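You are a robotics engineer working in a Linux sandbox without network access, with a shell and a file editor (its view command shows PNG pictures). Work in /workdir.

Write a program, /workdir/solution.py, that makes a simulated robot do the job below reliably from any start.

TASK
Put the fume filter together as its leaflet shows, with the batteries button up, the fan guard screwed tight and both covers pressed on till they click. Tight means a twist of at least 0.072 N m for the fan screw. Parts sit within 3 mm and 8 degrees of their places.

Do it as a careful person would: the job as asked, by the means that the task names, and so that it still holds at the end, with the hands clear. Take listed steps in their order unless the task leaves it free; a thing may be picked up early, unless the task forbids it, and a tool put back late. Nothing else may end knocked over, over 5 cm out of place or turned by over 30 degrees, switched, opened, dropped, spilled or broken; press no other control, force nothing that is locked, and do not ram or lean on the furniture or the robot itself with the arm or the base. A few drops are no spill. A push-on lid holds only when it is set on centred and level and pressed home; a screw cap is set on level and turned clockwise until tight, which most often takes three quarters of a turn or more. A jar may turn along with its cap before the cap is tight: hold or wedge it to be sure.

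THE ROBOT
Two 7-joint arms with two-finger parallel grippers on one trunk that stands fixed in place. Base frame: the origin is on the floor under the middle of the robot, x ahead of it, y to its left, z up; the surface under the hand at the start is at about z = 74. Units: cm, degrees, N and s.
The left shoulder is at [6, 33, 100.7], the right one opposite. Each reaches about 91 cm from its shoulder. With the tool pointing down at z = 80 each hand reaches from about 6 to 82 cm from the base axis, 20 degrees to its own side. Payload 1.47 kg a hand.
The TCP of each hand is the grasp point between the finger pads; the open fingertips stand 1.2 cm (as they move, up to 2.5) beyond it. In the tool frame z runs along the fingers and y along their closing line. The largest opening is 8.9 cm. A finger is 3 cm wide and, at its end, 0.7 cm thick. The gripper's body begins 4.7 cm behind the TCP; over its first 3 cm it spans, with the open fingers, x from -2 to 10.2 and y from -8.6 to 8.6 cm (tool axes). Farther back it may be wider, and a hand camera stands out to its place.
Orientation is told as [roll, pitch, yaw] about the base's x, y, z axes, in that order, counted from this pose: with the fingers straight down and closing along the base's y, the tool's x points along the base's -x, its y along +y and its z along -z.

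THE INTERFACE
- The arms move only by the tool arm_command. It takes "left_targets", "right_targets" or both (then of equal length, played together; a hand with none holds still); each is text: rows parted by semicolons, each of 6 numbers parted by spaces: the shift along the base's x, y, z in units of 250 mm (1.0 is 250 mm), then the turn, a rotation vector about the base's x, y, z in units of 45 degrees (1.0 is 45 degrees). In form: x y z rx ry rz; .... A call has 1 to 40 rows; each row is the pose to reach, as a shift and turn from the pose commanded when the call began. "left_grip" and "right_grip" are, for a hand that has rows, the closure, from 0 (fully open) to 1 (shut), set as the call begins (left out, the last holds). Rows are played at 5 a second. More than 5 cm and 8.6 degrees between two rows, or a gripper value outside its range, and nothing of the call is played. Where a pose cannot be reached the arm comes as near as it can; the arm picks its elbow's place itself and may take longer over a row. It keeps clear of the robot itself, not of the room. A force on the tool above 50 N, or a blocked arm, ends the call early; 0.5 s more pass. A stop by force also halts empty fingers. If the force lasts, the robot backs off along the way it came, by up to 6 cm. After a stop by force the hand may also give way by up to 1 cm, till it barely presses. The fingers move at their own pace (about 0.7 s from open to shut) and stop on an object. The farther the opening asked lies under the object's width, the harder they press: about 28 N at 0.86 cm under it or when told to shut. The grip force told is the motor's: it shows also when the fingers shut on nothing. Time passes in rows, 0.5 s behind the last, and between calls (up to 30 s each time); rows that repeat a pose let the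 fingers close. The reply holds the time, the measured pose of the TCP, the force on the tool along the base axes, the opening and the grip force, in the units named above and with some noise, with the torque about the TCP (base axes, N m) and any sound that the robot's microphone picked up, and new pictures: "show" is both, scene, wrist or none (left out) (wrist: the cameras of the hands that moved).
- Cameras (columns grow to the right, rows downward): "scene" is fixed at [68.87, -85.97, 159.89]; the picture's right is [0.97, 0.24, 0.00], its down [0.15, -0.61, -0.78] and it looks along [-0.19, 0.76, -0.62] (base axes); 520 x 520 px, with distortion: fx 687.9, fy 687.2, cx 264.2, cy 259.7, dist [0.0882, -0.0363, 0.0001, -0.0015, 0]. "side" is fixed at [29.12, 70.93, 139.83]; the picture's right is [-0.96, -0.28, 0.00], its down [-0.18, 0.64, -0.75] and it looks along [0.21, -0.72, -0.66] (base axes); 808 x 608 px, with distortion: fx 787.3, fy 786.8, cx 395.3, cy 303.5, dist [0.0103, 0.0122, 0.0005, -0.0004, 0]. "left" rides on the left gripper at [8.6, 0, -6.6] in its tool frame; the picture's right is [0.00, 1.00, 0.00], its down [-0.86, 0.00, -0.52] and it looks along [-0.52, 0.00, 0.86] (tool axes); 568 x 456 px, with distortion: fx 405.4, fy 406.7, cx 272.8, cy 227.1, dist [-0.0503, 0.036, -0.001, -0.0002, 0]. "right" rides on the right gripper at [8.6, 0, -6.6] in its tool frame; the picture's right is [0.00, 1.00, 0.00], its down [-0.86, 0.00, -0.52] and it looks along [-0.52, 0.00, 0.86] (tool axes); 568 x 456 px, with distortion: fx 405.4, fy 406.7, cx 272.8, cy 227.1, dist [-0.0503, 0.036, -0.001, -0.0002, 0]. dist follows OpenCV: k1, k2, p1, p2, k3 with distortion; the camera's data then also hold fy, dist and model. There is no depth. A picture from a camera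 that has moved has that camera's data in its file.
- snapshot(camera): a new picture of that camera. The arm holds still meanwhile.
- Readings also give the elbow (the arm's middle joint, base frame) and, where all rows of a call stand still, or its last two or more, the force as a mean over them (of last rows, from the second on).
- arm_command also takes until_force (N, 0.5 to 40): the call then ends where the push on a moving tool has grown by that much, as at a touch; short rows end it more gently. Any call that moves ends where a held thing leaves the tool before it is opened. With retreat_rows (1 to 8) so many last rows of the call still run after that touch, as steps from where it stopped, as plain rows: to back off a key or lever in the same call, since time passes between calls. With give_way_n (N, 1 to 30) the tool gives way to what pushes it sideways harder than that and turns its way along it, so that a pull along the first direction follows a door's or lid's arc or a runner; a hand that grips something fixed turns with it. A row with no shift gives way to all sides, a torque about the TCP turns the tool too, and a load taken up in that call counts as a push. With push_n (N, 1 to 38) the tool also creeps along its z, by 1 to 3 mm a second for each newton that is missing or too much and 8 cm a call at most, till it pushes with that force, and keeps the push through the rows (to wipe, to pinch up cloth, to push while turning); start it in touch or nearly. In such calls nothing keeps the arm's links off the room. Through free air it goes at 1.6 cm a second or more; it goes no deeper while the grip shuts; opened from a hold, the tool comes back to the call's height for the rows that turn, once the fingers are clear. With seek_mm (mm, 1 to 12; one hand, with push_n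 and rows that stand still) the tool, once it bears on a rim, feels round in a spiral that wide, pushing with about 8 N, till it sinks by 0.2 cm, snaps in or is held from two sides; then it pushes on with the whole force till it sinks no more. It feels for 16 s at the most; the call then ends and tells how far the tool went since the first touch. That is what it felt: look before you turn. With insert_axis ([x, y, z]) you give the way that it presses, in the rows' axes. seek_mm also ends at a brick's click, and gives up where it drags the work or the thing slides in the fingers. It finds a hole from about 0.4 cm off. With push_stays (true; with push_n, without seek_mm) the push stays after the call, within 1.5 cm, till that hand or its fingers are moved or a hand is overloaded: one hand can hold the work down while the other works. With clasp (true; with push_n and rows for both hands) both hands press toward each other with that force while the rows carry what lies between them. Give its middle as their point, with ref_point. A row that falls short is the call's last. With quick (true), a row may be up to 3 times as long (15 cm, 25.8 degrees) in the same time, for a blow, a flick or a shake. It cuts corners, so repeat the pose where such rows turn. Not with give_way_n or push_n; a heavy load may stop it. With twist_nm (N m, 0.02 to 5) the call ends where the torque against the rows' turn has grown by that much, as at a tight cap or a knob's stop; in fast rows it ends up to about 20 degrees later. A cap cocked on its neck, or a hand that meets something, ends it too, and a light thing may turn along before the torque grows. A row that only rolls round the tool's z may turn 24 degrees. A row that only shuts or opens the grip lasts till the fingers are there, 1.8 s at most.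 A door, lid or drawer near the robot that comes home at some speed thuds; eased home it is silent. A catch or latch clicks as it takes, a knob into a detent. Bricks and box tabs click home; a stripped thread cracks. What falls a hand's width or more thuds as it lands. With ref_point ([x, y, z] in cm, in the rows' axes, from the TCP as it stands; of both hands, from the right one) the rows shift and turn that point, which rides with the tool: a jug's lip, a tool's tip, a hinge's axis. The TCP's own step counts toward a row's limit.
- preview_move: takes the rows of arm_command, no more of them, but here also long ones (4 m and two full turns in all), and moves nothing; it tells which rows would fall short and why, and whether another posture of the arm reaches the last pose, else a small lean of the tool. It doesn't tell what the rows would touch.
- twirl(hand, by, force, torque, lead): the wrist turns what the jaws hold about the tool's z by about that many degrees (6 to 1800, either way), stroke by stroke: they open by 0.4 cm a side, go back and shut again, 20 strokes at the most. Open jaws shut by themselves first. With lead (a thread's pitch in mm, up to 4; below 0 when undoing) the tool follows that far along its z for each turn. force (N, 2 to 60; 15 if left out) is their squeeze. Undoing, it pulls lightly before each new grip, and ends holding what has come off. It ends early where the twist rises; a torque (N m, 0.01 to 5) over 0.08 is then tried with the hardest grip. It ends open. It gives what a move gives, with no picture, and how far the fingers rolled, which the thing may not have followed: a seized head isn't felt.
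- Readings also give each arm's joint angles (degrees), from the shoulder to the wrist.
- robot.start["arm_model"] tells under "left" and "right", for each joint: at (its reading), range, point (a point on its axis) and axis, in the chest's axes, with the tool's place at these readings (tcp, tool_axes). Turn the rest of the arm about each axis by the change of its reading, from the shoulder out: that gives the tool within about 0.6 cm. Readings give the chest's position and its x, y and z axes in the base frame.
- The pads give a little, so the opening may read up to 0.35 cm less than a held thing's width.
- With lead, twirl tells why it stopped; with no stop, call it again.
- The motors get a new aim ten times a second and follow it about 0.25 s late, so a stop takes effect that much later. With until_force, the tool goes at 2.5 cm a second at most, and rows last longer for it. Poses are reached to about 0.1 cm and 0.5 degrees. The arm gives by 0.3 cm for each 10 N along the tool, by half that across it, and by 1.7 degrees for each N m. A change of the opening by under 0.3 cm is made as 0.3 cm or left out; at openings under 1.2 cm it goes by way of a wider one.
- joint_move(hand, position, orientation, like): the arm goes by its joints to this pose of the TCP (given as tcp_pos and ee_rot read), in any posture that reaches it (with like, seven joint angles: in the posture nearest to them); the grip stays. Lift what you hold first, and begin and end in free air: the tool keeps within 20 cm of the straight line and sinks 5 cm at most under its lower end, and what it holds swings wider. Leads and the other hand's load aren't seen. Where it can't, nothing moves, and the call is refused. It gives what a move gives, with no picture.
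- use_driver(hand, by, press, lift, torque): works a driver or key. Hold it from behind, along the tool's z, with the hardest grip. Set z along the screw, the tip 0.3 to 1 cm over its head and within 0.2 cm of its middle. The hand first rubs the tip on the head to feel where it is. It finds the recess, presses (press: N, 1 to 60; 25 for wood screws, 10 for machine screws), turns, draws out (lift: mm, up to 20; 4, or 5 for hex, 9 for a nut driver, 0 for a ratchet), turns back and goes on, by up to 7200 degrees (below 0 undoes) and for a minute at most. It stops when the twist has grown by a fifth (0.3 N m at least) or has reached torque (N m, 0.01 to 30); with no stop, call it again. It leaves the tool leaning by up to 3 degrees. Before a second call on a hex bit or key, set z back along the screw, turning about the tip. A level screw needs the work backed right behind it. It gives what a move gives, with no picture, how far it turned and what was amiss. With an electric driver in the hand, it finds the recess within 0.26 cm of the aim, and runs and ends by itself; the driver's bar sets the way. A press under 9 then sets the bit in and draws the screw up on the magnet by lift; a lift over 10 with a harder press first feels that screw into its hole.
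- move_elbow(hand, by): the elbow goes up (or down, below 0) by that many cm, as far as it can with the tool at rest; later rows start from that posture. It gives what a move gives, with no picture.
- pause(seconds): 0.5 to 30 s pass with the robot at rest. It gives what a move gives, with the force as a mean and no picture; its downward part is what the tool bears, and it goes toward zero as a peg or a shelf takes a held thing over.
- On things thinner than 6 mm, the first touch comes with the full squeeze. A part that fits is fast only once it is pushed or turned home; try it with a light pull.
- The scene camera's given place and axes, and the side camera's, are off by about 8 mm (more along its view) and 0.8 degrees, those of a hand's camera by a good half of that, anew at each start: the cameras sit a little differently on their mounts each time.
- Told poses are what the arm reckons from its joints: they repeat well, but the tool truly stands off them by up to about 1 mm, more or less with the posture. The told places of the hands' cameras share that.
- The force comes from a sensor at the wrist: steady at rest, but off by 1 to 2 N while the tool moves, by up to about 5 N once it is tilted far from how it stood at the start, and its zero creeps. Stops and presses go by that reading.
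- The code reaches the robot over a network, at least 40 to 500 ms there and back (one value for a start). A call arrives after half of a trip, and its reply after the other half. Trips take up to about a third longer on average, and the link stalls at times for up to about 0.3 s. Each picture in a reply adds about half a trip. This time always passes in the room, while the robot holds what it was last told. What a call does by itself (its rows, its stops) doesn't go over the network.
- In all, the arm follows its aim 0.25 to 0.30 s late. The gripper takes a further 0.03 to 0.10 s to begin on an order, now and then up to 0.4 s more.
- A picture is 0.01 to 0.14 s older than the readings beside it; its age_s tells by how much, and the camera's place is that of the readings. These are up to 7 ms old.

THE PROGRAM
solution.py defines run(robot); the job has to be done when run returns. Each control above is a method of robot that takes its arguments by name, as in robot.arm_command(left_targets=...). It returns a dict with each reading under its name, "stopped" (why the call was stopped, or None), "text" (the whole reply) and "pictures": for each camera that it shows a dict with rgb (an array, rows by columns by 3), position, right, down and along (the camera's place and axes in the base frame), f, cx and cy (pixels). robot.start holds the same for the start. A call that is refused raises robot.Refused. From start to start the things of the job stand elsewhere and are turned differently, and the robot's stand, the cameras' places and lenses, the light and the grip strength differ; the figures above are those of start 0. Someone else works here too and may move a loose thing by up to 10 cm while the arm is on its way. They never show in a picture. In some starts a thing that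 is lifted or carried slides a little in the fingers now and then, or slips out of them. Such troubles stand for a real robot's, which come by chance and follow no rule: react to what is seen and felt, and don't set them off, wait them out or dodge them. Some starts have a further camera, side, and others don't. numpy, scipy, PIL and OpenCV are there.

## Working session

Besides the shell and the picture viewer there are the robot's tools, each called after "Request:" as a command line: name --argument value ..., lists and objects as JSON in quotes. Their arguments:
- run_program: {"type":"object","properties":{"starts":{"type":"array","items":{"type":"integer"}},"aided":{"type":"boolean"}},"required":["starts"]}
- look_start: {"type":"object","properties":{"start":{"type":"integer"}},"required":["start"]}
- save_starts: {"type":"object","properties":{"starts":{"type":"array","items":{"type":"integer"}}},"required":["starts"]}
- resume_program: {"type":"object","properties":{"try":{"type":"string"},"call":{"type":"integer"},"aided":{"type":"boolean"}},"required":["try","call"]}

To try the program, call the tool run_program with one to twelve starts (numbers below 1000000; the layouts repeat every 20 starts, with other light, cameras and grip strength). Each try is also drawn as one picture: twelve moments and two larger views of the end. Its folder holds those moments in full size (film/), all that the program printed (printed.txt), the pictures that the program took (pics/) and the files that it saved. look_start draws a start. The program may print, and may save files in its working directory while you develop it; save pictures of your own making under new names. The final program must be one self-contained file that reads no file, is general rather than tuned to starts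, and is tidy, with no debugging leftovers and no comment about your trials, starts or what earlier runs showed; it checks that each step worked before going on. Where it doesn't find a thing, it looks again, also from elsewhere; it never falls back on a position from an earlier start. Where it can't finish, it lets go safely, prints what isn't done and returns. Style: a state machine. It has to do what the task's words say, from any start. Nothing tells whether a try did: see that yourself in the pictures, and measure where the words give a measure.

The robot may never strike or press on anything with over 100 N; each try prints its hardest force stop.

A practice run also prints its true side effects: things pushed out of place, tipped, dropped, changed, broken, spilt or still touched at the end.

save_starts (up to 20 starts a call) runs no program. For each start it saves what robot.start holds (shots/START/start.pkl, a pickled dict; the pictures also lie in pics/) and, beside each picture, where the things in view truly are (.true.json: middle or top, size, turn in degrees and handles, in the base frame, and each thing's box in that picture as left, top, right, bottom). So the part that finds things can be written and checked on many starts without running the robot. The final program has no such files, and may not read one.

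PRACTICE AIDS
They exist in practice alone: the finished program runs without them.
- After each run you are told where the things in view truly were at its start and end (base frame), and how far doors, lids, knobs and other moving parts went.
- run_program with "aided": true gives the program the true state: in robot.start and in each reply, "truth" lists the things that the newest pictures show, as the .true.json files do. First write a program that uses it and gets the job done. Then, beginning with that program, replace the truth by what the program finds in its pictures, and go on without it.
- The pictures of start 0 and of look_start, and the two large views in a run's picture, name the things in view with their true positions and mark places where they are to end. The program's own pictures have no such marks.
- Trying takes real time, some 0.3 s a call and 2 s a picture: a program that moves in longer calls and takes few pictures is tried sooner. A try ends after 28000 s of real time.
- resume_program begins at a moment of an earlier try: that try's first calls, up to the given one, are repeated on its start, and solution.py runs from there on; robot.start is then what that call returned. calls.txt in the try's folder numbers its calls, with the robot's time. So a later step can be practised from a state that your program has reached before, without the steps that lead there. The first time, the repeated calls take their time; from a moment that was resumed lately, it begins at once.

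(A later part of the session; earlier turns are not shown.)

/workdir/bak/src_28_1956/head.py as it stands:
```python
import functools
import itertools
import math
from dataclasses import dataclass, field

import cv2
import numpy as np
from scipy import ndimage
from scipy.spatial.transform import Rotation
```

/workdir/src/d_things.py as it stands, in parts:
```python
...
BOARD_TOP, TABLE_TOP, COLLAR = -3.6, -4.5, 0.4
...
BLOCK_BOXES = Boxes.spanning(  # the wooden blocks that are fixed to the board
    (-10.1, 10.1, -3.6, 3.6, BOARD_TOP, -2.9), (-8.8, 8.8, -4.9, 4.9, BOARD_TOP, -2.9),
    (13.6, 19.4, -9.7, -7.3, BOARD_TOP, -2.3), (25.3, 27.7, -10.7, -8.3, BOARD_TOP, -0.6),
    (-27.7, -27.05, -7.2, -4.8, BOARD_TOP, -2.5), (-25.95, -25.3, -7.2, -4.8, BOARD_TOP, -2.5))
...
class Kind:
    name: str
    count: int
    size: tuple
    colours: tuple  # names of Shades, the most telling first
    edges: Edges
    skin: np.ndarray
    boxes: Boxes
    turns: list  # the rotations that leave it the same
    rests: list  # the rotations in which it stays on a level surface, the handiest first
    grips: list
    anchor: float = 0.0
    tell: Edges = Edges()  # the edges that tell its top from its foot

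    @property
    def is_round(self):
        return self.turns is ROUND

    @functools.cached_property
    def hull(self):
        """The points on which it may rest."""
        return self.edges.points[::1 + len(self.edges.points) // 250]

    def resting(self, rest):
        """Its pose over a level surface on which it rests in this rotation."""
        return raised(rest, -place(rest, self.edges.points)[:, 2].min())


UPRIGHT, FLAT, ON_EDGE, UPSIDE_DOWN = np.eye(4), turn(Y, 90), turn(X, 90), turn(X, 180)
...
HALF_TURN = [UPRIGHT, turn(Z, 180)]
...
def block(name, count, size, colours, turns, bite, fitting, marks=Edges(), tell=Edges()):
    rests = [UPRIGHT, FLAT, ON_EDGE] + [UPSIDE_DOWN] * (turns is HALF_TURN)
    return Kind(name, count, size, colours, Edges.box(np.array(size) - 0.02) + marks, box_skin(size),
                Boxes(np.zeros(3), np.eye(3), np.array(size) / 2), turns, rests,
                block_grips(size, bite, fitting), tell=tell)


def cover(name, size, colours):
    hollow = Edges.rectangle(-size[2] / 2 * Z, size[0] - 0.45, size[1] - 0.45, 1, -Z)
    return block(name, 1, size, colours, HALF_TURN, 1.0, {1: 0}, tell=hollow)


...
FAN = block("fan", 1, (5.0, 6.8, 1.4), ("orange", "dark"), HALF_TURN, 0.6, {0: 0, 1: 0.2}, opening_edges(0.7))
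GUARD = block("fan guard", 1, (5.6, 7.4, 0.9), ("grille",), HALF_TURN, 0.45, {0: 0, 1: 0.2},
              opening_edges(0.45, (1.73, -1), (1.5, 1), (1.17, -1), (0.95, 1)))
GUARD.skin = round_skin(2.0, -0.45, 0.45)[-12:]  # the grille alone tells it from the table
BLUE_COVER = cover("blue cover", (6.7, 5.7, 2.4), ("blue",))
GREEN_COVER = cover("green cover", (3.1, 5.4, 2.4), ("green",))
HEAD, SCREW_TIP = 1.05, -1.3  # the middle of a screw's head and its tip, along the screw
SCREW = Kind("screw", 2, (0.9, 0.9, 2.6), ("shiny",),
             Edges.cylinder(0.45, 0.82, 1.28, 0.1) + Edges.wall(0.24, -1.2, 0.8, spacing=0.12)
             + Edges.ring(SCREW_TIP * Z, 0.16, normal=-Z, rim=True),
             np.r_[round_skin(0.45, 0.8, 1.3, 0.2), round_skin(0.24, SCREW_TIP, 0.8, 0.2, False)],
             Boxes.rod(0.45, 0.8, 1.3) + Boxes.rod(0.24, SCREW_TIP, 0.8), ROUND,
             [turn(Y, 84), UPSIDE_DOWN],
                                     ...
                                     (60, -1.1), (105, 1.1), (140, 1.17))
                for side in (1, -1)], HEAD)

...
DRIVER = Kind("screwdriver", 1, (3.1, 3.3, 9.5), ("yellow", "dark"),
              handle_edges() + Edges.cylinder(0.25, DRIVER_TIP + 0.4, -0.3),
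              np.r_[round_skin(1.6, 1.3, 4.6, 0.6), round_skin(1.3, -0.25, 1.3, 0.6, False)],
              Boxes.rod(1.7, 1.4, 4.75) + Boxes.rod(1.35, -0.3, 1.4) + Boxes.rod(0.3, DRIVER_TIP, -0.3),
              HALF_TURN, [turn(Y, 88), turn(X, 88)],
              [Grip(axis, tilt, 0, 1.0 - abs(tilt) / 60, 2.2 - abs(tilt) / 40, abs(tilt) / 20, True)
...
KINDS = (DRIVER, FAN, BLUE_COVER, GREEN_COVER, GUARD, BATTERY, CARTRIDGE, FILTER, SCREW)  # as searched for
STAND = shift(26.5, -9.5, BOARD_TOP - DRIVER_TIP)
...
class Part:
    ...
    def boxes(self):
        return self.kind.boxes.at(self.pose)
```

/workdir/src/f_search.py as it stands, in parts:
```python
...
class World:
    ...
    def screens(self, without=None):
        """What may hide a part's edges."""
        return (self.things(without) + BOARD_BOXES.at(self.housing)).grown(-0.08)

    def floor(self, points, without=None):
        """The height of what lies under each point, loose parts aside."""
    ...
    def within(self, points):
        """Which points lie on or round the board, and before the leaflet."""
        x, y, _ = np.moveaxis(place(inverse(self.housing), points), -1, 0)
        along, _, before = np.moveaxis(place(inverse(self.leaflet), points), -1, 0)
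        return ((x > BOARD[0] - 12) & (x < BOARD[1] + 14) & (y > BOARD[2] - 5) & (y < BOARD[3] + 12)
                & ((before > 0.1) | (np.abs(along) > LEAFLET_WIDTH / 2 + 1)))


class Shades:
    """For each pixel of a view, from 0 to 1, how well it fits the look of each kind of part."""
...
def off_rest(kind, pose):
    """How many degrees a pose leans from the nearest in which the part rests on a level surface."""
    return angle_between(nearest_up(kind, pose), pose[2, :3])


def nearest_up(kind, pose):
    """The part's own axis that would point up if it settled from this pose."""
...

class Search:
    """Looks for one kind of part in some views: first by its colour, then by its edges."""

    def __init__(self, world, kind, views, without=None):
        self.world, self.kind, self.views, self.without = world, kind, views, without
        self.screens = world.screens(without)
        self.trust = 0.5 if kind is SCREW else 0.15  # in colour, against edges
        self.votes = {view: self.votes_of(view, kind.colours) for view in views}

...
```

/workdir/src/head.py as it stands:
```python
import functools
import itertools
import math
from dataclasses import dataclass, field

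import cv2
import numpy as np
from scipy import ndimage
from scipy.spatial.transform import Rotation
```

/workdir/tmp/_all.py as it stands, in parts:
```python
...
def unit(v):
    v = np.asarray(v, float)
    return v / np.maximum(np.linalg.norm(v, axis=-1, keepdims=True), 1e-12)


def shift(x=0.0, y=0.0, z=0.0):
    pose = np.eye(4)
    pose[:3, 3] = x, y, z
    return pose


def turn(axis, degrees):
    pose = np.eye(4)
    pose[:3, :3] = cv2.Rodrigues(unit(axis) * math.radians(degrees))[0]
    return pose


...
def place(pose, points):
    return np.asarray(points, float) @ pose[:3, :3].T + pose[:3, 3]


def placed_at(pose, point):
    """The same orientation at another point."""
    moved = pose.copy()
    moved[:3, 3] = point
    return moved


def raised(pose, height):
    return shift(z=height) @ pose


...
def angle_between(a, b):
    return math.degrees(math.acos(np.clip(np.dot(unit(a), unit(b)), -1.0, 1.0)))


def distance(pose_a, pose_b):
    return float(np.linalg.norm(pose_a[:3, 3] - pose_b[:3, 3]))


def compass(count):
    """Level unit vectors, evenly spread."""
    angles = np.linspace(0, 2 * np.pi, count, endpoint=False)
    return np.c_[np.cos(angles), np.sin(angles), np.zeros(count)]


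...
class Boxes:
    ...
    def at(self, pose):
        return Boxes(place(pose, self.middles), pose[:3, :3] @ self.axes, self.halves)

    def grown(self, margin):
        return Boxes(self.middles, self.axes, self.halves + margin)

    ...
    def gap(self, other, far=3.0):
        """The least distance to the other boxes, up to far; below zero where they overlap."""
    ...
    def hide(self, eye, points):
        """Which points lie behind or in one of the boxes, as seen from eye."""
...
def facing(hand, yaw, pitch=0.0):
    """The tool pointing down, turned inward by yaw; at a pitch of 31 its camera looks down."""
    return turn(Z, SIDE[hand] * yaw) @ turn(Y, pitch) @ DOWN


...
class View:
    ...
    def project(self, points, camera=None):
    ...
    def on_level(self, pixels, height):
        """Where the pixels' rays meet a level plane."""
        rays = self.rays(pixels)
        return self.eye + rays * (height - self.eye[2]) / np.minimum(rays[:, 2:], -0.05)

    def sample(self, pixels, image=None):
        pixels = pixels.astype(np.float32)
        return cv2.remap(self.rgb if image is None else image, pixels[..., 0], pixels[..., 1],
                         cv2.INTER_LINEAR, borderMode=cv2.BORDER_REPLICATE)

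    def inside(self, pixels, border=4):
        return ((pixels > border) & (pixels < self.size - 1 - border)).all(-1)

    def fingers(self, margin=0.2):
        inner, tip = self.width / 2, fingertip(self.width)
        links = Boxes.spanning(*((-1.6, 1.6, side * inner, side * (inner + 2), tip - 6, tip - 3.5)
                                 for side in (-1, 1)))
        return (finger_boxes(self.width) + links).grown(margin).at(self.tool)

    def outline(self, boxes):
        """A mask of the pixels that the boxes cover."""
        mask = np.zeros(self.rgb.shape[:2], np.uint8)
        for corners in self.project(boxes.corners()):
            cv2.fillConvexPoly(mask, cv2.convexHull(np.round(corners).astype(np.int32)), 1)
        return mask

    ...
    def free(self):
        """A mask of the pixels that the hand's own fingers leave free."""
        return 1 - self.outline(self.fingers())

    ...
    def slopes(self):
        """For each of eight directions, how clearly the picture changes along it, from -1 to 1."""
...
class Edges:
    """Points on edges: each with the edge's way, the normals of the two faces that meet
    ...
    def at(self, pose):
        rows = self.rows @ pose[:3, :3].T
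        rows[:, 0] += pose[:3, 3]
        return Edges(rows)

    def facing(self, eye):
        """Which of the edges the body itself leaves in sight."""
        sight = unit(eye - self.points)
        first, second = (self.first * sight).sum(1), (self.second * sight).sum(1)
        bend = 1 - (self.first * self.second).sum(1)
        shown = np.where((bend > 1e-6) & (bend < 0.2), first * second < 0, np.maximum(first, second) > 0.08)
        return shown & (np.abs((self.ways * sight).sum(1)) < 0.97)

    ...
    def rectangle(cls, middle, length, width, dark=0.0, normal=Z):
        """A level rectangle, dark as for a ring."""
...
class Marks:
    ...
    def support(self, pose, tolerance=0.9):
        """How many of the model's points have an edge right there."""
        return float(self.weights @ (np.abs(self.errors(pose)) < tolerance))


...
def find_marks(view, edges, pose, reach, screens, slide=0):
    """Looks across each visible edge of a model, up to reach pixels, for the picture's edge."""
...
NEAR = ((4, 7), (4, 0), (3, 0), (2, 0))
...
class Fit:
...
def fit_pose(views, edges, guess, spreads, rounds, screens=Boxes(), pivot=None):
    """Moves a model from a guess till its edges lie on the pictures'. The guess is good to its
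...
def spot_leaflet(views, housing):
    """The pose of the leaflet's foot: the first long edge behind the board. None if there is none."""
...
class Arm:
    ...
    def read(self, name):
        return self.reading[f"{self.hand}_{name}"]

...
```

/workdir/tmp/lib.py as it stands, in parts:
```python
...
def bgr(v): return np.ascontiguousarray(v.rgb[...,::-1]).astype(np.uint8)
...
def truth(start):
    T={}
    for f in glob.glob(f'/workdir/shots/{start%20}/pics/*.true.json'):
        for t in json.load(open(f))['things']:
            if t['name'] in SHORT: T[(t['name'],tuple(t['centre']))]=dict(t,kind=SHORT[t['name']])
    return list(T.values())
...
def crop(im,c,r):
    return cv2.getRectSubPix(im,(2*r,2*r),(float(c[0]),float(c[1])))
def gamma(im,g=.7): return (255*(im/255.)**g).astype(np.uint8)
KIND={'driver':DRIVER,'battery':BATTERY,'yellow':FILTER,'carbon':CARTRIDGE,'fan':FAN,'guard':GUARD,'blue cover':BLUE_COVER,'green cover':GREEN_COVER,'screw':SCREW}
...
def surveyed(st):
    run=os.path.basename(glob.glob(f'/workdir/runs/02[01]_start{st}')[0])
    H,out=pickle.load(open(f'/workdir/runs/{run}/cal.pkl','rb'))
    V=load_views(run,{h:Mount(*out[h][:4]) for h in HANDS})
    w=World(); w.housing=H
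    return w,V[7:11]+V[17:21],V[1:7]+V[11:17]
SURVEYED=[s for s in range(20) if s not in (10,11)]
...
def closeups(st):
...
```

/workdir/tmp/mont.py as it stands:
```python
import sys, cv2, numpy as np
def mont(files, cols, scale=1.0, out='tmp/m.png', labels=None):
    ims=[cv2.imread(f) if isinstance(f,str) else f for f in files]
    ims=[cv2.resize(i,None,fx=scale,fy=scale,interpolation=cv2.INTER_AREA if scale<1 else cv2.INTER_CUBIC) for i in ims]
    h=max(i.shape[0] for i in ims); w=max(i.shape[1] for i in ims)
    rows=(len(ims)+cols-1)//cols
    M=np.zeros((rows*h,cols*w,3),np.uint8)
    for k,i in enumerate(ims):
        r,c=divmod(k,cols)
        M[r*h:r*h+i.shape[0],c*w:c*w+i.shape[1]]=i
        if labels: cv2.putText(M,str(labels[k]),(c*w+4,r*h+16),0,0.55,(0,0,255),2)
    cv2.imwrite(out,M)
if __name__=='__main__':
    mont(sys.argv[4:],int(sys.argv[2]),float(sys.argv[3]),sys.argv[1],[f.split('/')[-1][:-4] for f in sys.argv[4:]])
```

View /workdir/tmp/o.png

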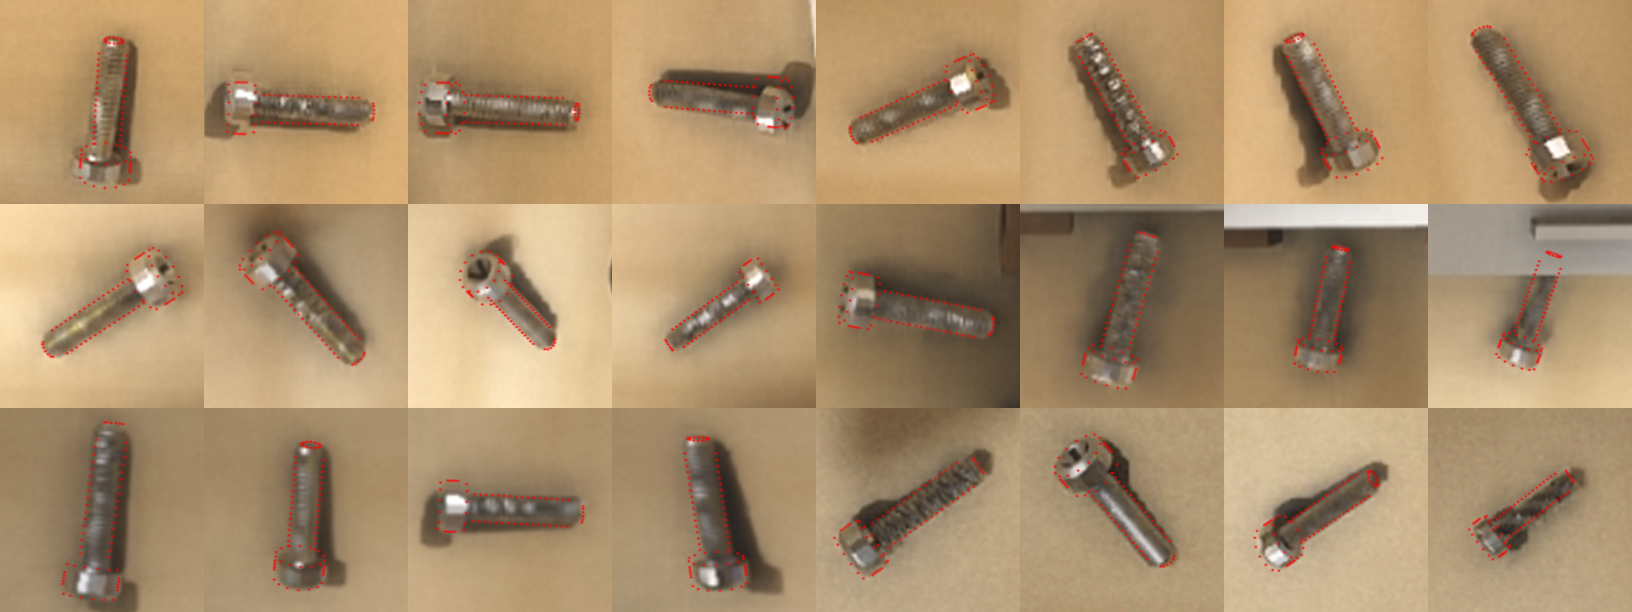

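```bash
cd /workdir/tmp; cat > t_b2.py <<'EOF'
from lib import *
ims=[];lab=[]
for st in (5,14):
    w,V=closeups(st)
    for t in truth(st):
        if t['kind']!='battery': continue
        c=np.array(t['centre'])
        vs=[v for v in V if v.inside(v.project(c),40) and not v.fingers(.5).hide(v.eye,c[None])[0]]
        vs.sort(key=lambda v:np.linalg.norm(v.eye-c))
        for v in vs[:4 if t['tilt'] else 1]: ims.append(gamma(crop(bgr(v),v.project(c),80),.8))
for st in (5,14,16):
    w,S,C=surveyed(st)
    for t in truth(st):
        if t['kind']!='battery' or not t['tilt']: continue
        c=np.array(t['centre'])
        vs=[v for v in S+C if v.inside(v.project(c),30) and not v.fingers(.5).hide(v.eye,c[None])[0]]
        vs.sort(key=lambda v:np.linalg.norm(v.eye-c))
        for v in vs[:5 if st==16 else 3]: ims.append(gamma(crop(bgr(v),v.project(c),80),.8))
mont(ims,7,1.4,'o.png')
EOF
OMP_NUM_THREADS=1 timeout 500 python3 t_b2.py
```

```text
(no output)
```

View /workdir/tmp/o.png

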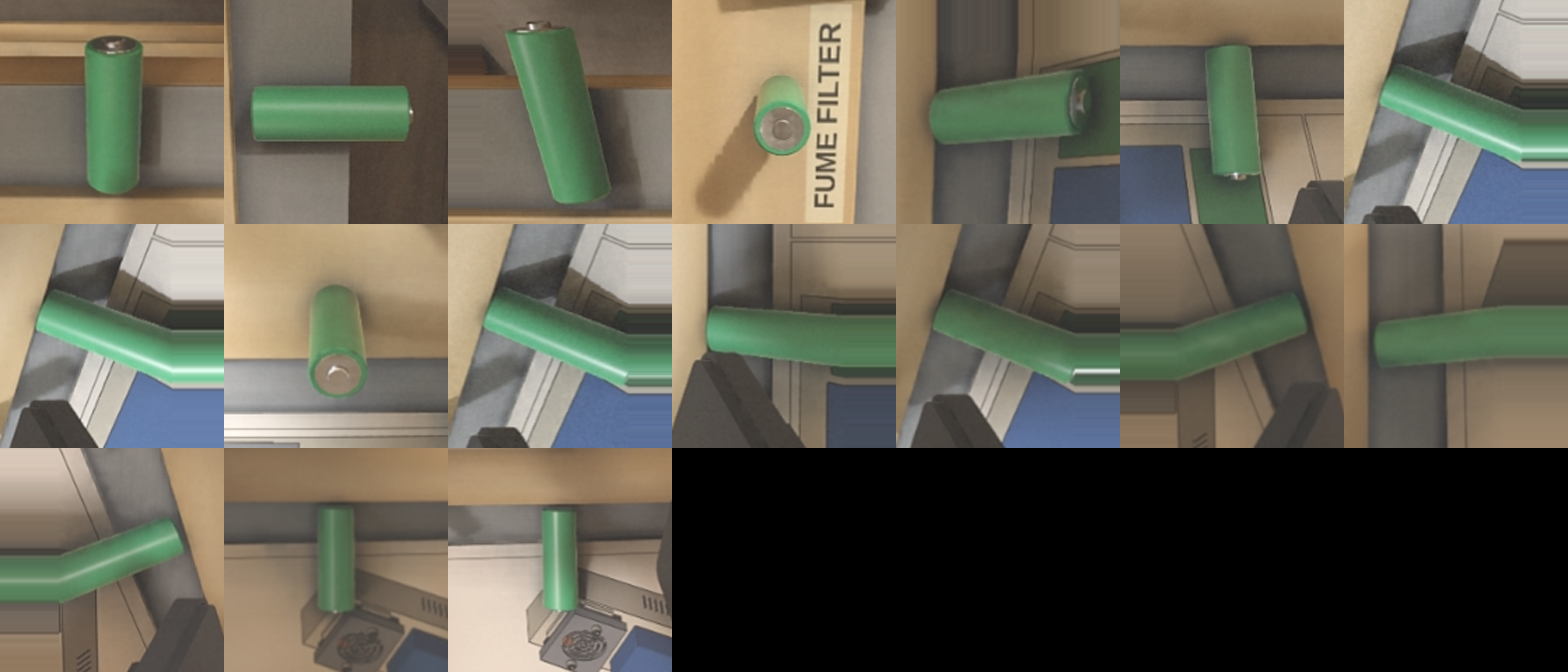

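```bash
cd /workdir; python3 - <<'EOF'
p='/workdir/src/f_search.py'; s=open(p).read()
a=s.index("class Search:")
s=s[:a]+'''def is_level(kind, pose):
    return off_rest(kind, pose) < 1.5


class Search:
    """Looks for one kind of part in some views: first by its colours, then by its edges."""

    def __init__(self, world, kind, views, without=None):
        self.world, self.kind, self.views, self.without = world, kind, views, without
        self.screens = world.screens(without)
        self.votes = {view: self.votes_of(view, kind.colours) for view in views}

    def votes_of(self, view, colours):
        """For each pixel, from -1 to 1, whether it shows such a part; 0 where it cannot tell."""
        view.shades = view.shades or Shades(view, self.world)
        likeness = np.max([getattr(view.shades, colour) for colour in colours], 0)
        known = sum((part.boxes for part in self.world.parts if part is not self.without),
                    BLOCK_BOXES.at(self.world.housing))
        clear = view.free * (1 - view.outline(known.grown(0.1)))
        return cv2.GaussianBlur(((2 * likeness - 1) * clear).astype(np.float32), (0, 0), 0.8)

    def seeds(self, most, thorough):
        """The patches that look most like the part: a point of each, and from where it was seen."""
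        found, span = [], sorted(self.kind.size)[1]
        for view in self.views:
            votes = self.votes[view] if thorough else (
                self.votes_of(view, self.kind.colours[:1]) * (view.shades.wood + 0.6 * view.shades.table))
            votes = np.maximum(votes, 0)[::2, ::2]
            blur = max(0.25 * span, 0.35) * view.shades.scale / 2
            weight = cv2.GaussianBlur(votes, (0, 0), blur) - 0.8 * cv2.GaussianBlur(votes, (0, 0), 3 * blur)
            peaks = (weight == ndimage.maximum_filter(weight, int(2 * blur) + 3)) & (weight > 0.02)
            pixels = [2 * pixel for pixel in np.argwhere(peaks)[:, ::-1] if view.inside(2 * pixel, 12)]
            for column, row in pixels:
                point = view.on_level((column, row), self.world.level(BOARD_TOP + min(self.kind.size) / 2))[0]
                found.append((weight[row // 2, column // 2], point, view.eye))
        seeds = []
        for _, point, eye in sorted(found, key=lambda entry: -entry[0]):
            if self.world.within(point) and all(np.linalg.norm(point - other) > 0.4 * span + 1 for other, _ in seeds):
                seeds.append((point, eye))
        return seeds[:most]

    def best_views(self, point, most=4):
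        """The nearest views that show a point."""
        shown = [view for view in self.views if view.inside(view.project(point), 15)
                 and not (view.fingers() + self.screens).hide(view.eye, point[None])[0]]
        return sorted(shown, key=lambda view: np.linalg.norm(view.eye - point))[:most]

    def attitudes(self, leaning):
        """Rotations to try: the part's rests, or else the leans between them, at all yaws."""
        kind = self.kind
        if leaning:
            leans = (22, 45, 68) + (112, 135) * (kind in (SCREW, DRIVER))
            rests = [turn(axis, lean) for axis in (Y, X)[:2 - kind.is_round] for lean in leans]
        else:
            rests = kind.rests[:2 if kind.is_round else 3]
        upright = [kind.is_round and abs(rest[2, 2]) > 0.99 for rest in rests]
        whole = leaning or kind in (SCREW, DRIVER)
        return [turn(Z, yaw) @ rest for rest, same in zip(rests, upright)
                for yaw in range(0, 1 if same else 360 if whole else 180, 15 if leaning else 10)]

    def levels(self, point, eye):
        """The heights of the surfaces on which a part that is seen along this ray may rest."""
        heights = self.world.level(np.arange(TABLE_TOP, 4, 0.5))
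        ray = eye + np.outer((heights - eye[2]) / (point[2] - eye[2]), point - eye)
        points = ray[:, None] + 1.2 * compass(4)
        floors = self.world.floor(points, self.without)
        over = points[..., 2] - floors
        return np.unique(np.round(floors[(over > 0) & (over < max(self.kind.size) / 2 + 0.5)], 2))[:3]

    def evidence(self, pose, view, shifts):
        """How well a view's edges and colours bear out a pose, for each of some shifts of it."""
        middle = pose[:3, 3]
        edges, skin = self.kind.edges.at(pose), self.kind.skin @ pose[:3, :3].T
        areas = skin[:, 1] @ unit(view.eye - middle)
        some, patches = (np.flatnonzero(shown) for shown in (edges.facing(view.eye), areas > 0))
        some, patches = some[::1 + len(some) // 70], patches[::1 + len(patches) // 50]
        points, count = np.r_[edges.points[some], middle + skin[patches, 0]], len(some)
        pixels = view.project(points)
        ways = view.project(points[:count] + 0.01 * edges.ways[some]) - pixels[:count]
        layers = np.round(np.arctan2(ways[:, 0], -ways[:, 1]) * 8 / np.pi).astype(int) % 8
        shown = view.inside(pixels) & ~self.screens.hide(view.eye, points + 0.03 * (view.eye - points))
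        moves = view.project(middle + shifts) - view.project(middle)
        columns, rows = (np.clip((pixels[:, None, k] + moves[:, k] + 0.5).astype(int), 0, view.size[k] - 1)
                         for k in (0, 1))
        shown = shown[:, None] * view.free[rows, columns]
        edged = view.slopes[layers[:, None], rows[:count], columns[:count]].astype(float) * shown[:count]
        coloured = self.votes[view][rows[count:], columns[count:]] * shown[count:]
        return edged.mean(0) + self.kind.trust * areas[patches] @ coloured / (areas[patches].sum() + 1e-6)

    def guesses(self, point, eye, views, leaning, most=5):
        """The poses near a seed that the views bear out best."""
        steps = np.linspace(-1, 1, 17) * (0.4 + max(self.kind.size) / 4.5)
        shifts = np.array([(x, y, 0) for x in steps for y in steps])
        found = []
        for level, attitude in itertools.product(self.levels(point, eye), self.attitudes(leaning)):
            height = level - place(attitude, self.kind.hull)[:, 2].min()
            pose = placed_at(attitude, eye + (point - eye) * (height - eye[2]) / (point[2] - eye[2]))
            merits = sum(self.evidence(pose, view, shifts) for view in views)
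            found.append((merits.max(), shift(*shifts[merits.argmax()]) @ pose))
        found.sort(key=lambda entry: -entry[0])
        return [pose for merit, pose in found[:most] if merit > 0.6 * found[0][0]]

    def polished(self, pose, views, leaning):
        """A guess moved in ever smaller steps to where the evidence is greatest, and its merit."""
        slants = range(-leaning, leaning + 1)
        ways = np.array(list(itertools.product(range(-3, 4), range(-3, 4), slants)))
        for size in (1.0, 0.6, 0.35, 0.2):
            tries, shifts = [], 0.1 * size * ways
            for yaw, lean in itertools.product((0, -1, 1), slants):
                spin = turn(Z, 5 * size * yaw) @ turn(np.cross(Z, pose[:3, 2]) + 1e-9, 9 * size * lean)
                turned = placed_at(spin @ pose, pose[:3, 3])
                merits = sum(self.evidence(turned, view, shifts) for view in views) / len(views)
                tries.append((merits.max(), shift(*shifts[merits.argmax()]) @ turned))
            merit, pose = max(tries, key=lambda entry: entry[0])
        return pose, 2 * merit

    def levelled(self, pose):
        """The nearest pose in which the part rests on a level surface."""
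        way = pose[:3, :3] @ nearest_up(self.kind, pose)
        level = placed_at(turn(np.cross(way, Z) + 1e-9, angle_between(way, Z)) @ pose, pose[:3, 3])
        floors = self.world.floor(pose[:3, 3] + 0.3 * compass(4), self.without)
        drops = floors - place(level, self.kind.edges.points)[:, 2].min()
        return raised(level, drops[np.abs(drops).argmin()])

    def fitted(self, guess, views, spreads):
        """A guess moved onto the edges in the views, and its merit from 0 to 1."""
        fit = fit_pose(views, self.kind.edges, guess, spreads, NEAR + ((2, 0),), self.screens)
        skin, votes, areas = self.kind.skin @ fit.pose[:3, :3].T, 0.0, 1e-6
        for view in views:
            pixels = view.project(fit.pose[:3, 3] + skin[:, 0])
            shown = np.maximum(skin[:, 1] @ unit(view.eye - fit.pose[:3, 3]), 0) * view.inside(pixels)
            votes, areas = votes + shown @ view.sample(pixels[None], self.votes[view])[0], areas + shown.sum()
        return fit.pose, fit.share * (0.75 + 0.25 * votes / areas)

    def track(self, pose, views):
        """A known pose brought up to date, and its merit. Its height and lean are kept."""
        if self.kind is SCREW:
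            return self.polished(pose, views, False)
        loose = 0.1 if is_level(self.kind, pose) else 2.0
        return self.fitted(pose, views, (0.4, 0.4, 0.02 + loose / 20, loose, loose, 6))

    def refined(self, guess, views):
        """The best pose near a guess, and its merit; lying level unless the views speak against it."""
        if self.kind is SCREW:
            found = [self.polished(guess, views, not is_level(SCREW, guess))]
        else:
            found = [self.fitted(guess, views, (0.4, 0.4, 0.15, 5, 5, 8))]
        if 0 < off_rest(self.kind, found[0][0]) < 20:
            found.append(self.track(self.levelled(found[0][0]), views))
        return max(found, key=self.rank)

    def rank(self, entry):
        """A merit, less what makes the pose unlikely."""
        pose, merit = entry
        if self.kind.boxes.at(pose).grown(-0.2).gap(self.screens) < 0:
            return merit - 1
        return (merit - 0.07 * (not is_level(self.kind, pose))
                - 0.05 * (abs(nearest_up(self.kind, pose)[2] ** 2 - self.kind.rests[0][2, 2] ** 2) > 0.5))

    def righted(self, pose, views):
        """The pose or its turn upside down, whichever the telling edges bear out better."""
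        def telling(candidate):
            fit = Fit(candidate, [find_marks(view, self.kind.tell, candidate, 3, self.screens + view.fingers())
                                  for view in views])
            return sum(marks.support(candidate, 1.5) for marks in fit.marks) - 0.4 * fit.count + candidate[2, 2]
        flips = [] if self.kind in (SCREW, DRIVER) else [pose @ UPSIDE_DOWN]
        return max([pose] + flips, key=telling)

    def around(self, point, eye, thorough=True):
        """The best pose near a seed and its rank, or None."""
        views, found = self.best_views(point), []
        for leaning in (False, True) if views else ():
            best = max(map(self.rank, found), default=0.0)
            clear = len(self.levels(point, eye)) == 1
            if not leaning or (best < 0.72 and (thorough or not clear)):
                found += [self.refined(guess, views) for guess in self.guesses(point, eye, views[:3], leaning)]
        best = max(found, key=self.rank, default=None)
        return best and (self.righted(best[0], views), self.rank(best))

    def best(self, thorough, shunned=()):
        """The likeliest pose of such a part and its rank, or None."""
        found = []
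        for point, eye in self.seeds(12 if thorough else 6, thorough):
            entry = self.around(point, eye, thorough)
            if entry and all(distance(entry[0], pose) > 1.5 for pose in shunned):
                found.append(entry)
                if entry[1] > 0.6:
                    break
        return max(found, key=lambda entry: entry[1], default=None)


'''
open(p,'w').write(s)
p='/workdir/src/d_things.py'; s=open(p).read()
s=s.replace('''from its foot

''','''from its foot
    trust: float = 0.15    # how much its colours count against its edges

''')
s=s.replace("for side in (1, -1)], HEAD)","for side in (1, -1)], HEAD, trust=0.3)")
s=s.replace('''def cover(name, size, colours):
    hollow = Edges.rectangle(-size[2] / 2 * Z, size[0] - 0.45, size[1] - 0.45, 1, -Z)
    return block(name, 1, size, colours, HALF_TURN, 1.0, {1: 0}, tell=hollow)
''','''def cap(name, size, colours, bite, fitting, marks=Edges()):
    hollow = Edges.rectangle(-size[2] / 2 * Z, size[0] - 0.45, size[1] - 0.45, 1, -Z)
    return block(name, 1, size, colours, HALF_TURN, bite, fitting, marks, hollow)
''')
s=s.replace('''GUARD = block("fan guard", 1, (5.6, 7.4, 0.9), ("grille",), HALF_TURN, 0.45, {0: 0, 1: 0.2},
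              opening''','''GUARD = cap("fan guard", (5.6, 7.4, 0.9), ("grille",), 0.45, {0: 0, 1: 0.2},
            opening''')
s=s.replace('cover("blue cover", (6.7, 5.7, 2.4), ("blue",))','cap("blue cover", (6.7, 5.7, 2.4), ("blue",), 1.0, {1: 0})').replace('cover("green cover", (3.1, 5.4, 2.4), ("green",))','cap("green cover", (3.1, 5.4, 2.4), ("green",), 1.0, {1: 0})')
open(p,'w').write(s)
EOF
cd tmp; cat > t_f6.py <<'EOF'
from lib import *
import time
from multiprocessing import Pool
def one(st):
    w,S,C=surveyed(st); lines=[]
    t0=time.time(); w.leaflet=spot_leaflet(S,w.housing); lines.append(f'{st}')
    w.parts.append(Part(DRIVER,w.housing@STAND,True)); T=truth(st)
    for k in KINDS[1:]:
        out=[]
        for n in range(k.count):
            e=Search(w,k,S).best(False)
            if not e: out.append('MISSING'); continue
            P,m=e
            t=min((t for t in T if KIND.get(t['kind']) is k),key=lambda t:np.linalg.norm(P[:3,3]-t['centre']))
            d=np.linalg.norm(P[:3,3]-t['centre']); tilt=angle_between(P[:3,2],Z)
            bad=d>.45 or (abs(tilt-t['tilt'])>6)
            out.append(f"{m:.2f}"+(f"(d{d:.1f},t{tilt:.0f}/{t.get('tilt')})" if bad else ''))
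            if m>.25: w.parts.append(Part(k,P))
        lines.append(k.name.split()[-1][:4]+' '+' '.join(out))
    return '|'.join(lines)+f'|{time.time()-t0:.0f}s'
with Pool(2,maxtasksperchild=1) as p:
    for l in p.imap(one,list(map(int,sys.argv[1:])) or SURVEYED): print(l)
EOF
OMP_NUM_THREADS=1 timeout 550 python3 t_f6.py
```

```text
0|fan 0.86|cove 0.82|cove 0.82(d0.1,t180/0)|guar 0.93|batt 0.62 0.58|cart 0.82 0.80|filt 0.73|scre 0.76 0.66|6s
1|fan 0.74|cove 0.87|cove 0.74|guar 0.84|batt 0.66 0.75|cart 0.92 0.78|filt 0.72|scre 0.84 0.79|6s
2|fan 0.82|cove 0.80|cove 0.53(d0.5,t2/12)|guar 0.94|batt 0.72 0.57|cart 0.90 0.79|filt 0.72|scre 0.87 0.84|8s
3|fan 0.75|cove 0.70|cove 0.90|guar 0.93|batt 0.62 0.62|cart 0.80 0.88|filt 0.73|scre 0.79 0.85|7s
4|fan 0.88|cove 0.83|cove 0.84|guar 0.87|batt 0.71 0.70|cart 0.72 0.79|filt 0.81|scre 0.64 0.77|6s
5|fan 0.81|cove 0.79|cove 0.90|guar 0.93|batt 0.79 0.64|cart 0.77 0.82|filt 0.75|scre 0.91 0.76|7s
6|fan 0.82|cove 0.84|cove 0.71|guar 0.95|batt 0.74 0.61|cart 0.82 0.67|filt 0.68|scre 0.84 0.70|11s
7|fan 0.79|cove 0.74|cove 0.97|guar 0.99|batt 0.81 0.73|cart 0.86 0.78|filt 0.73|scre 0.88 0.77|6s
8|fan 0.64|cove 0.52|cove 0.65|guar 0.89|batt 0.51 0.51|cart 0.52 0.36|filt 0.70|scre 0.77 0.76(d43.9,t42/83)|21s
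9|fan 0.74|cove 0.75|cove 0.80|guar 0.93|batt 0.66 0.58|cart 0.80 0.66|filt 0.72|scre 0.71 0.78|7s
12|fan 0.71|cove 0.76|cove 0.88|guar 0.97|batt 0.61 0.63|cart 0.86 0.76|filt 0.70|scre 0.79 1.05|8s
13|fan 0.83|cove 0.82|cove 0.84|guar 0.89|batt 0.62 0.59|cart 0.78 0.60|filt 0.69|scre 0.89 0.78(d40.9,t22/83)|15s
14|fan 0.78|cove 0.86|cove 0.84|guar 0.88|batt 0.74 0.66(d0.1,t133/46)|cart 0.87 0.83|filt 0.80|scre 0.77 0.85(d43.8,t22/83)|9s
15|fan 0.79|cove 0.78|cove 0.86|guar 0.92|batt 0.66 0.47|cart 0.62 0.71|filt 0.75|scre 0.88 0.75(d0.4,t84/64)|7s
16|fan 0.78|cove 0.91|cove 0.75(d0.2,t83/19)|guar 0.86|batt 0.72 0.64|cart 0.78 0.86|filt 0.74|scre 0.88 0.61|7s
17|fan 0.80|cove 0.85|cove 0.85(d0.1,t179/0)|guar 0.84|batt 0.66 0.59|cart 0.74 0.70|filt 0.70|scre 0.79 0.75|9s
18|fan 0.77|cove 0.87|cove 0.85|guar 0.97|batt 0.72 0.66|cart 0.90 0.59(d1.4,t90/90)|filt 0.70|scre 0.76 0.80|12s
19|fan 0.83|cove 0.93|cove 0.80|guar 0.89|batt 0.80 0.58|cart 0.80 0.71|filt 0.80|scre 0.66(d0.2,t67/83) 0.73|9s
```

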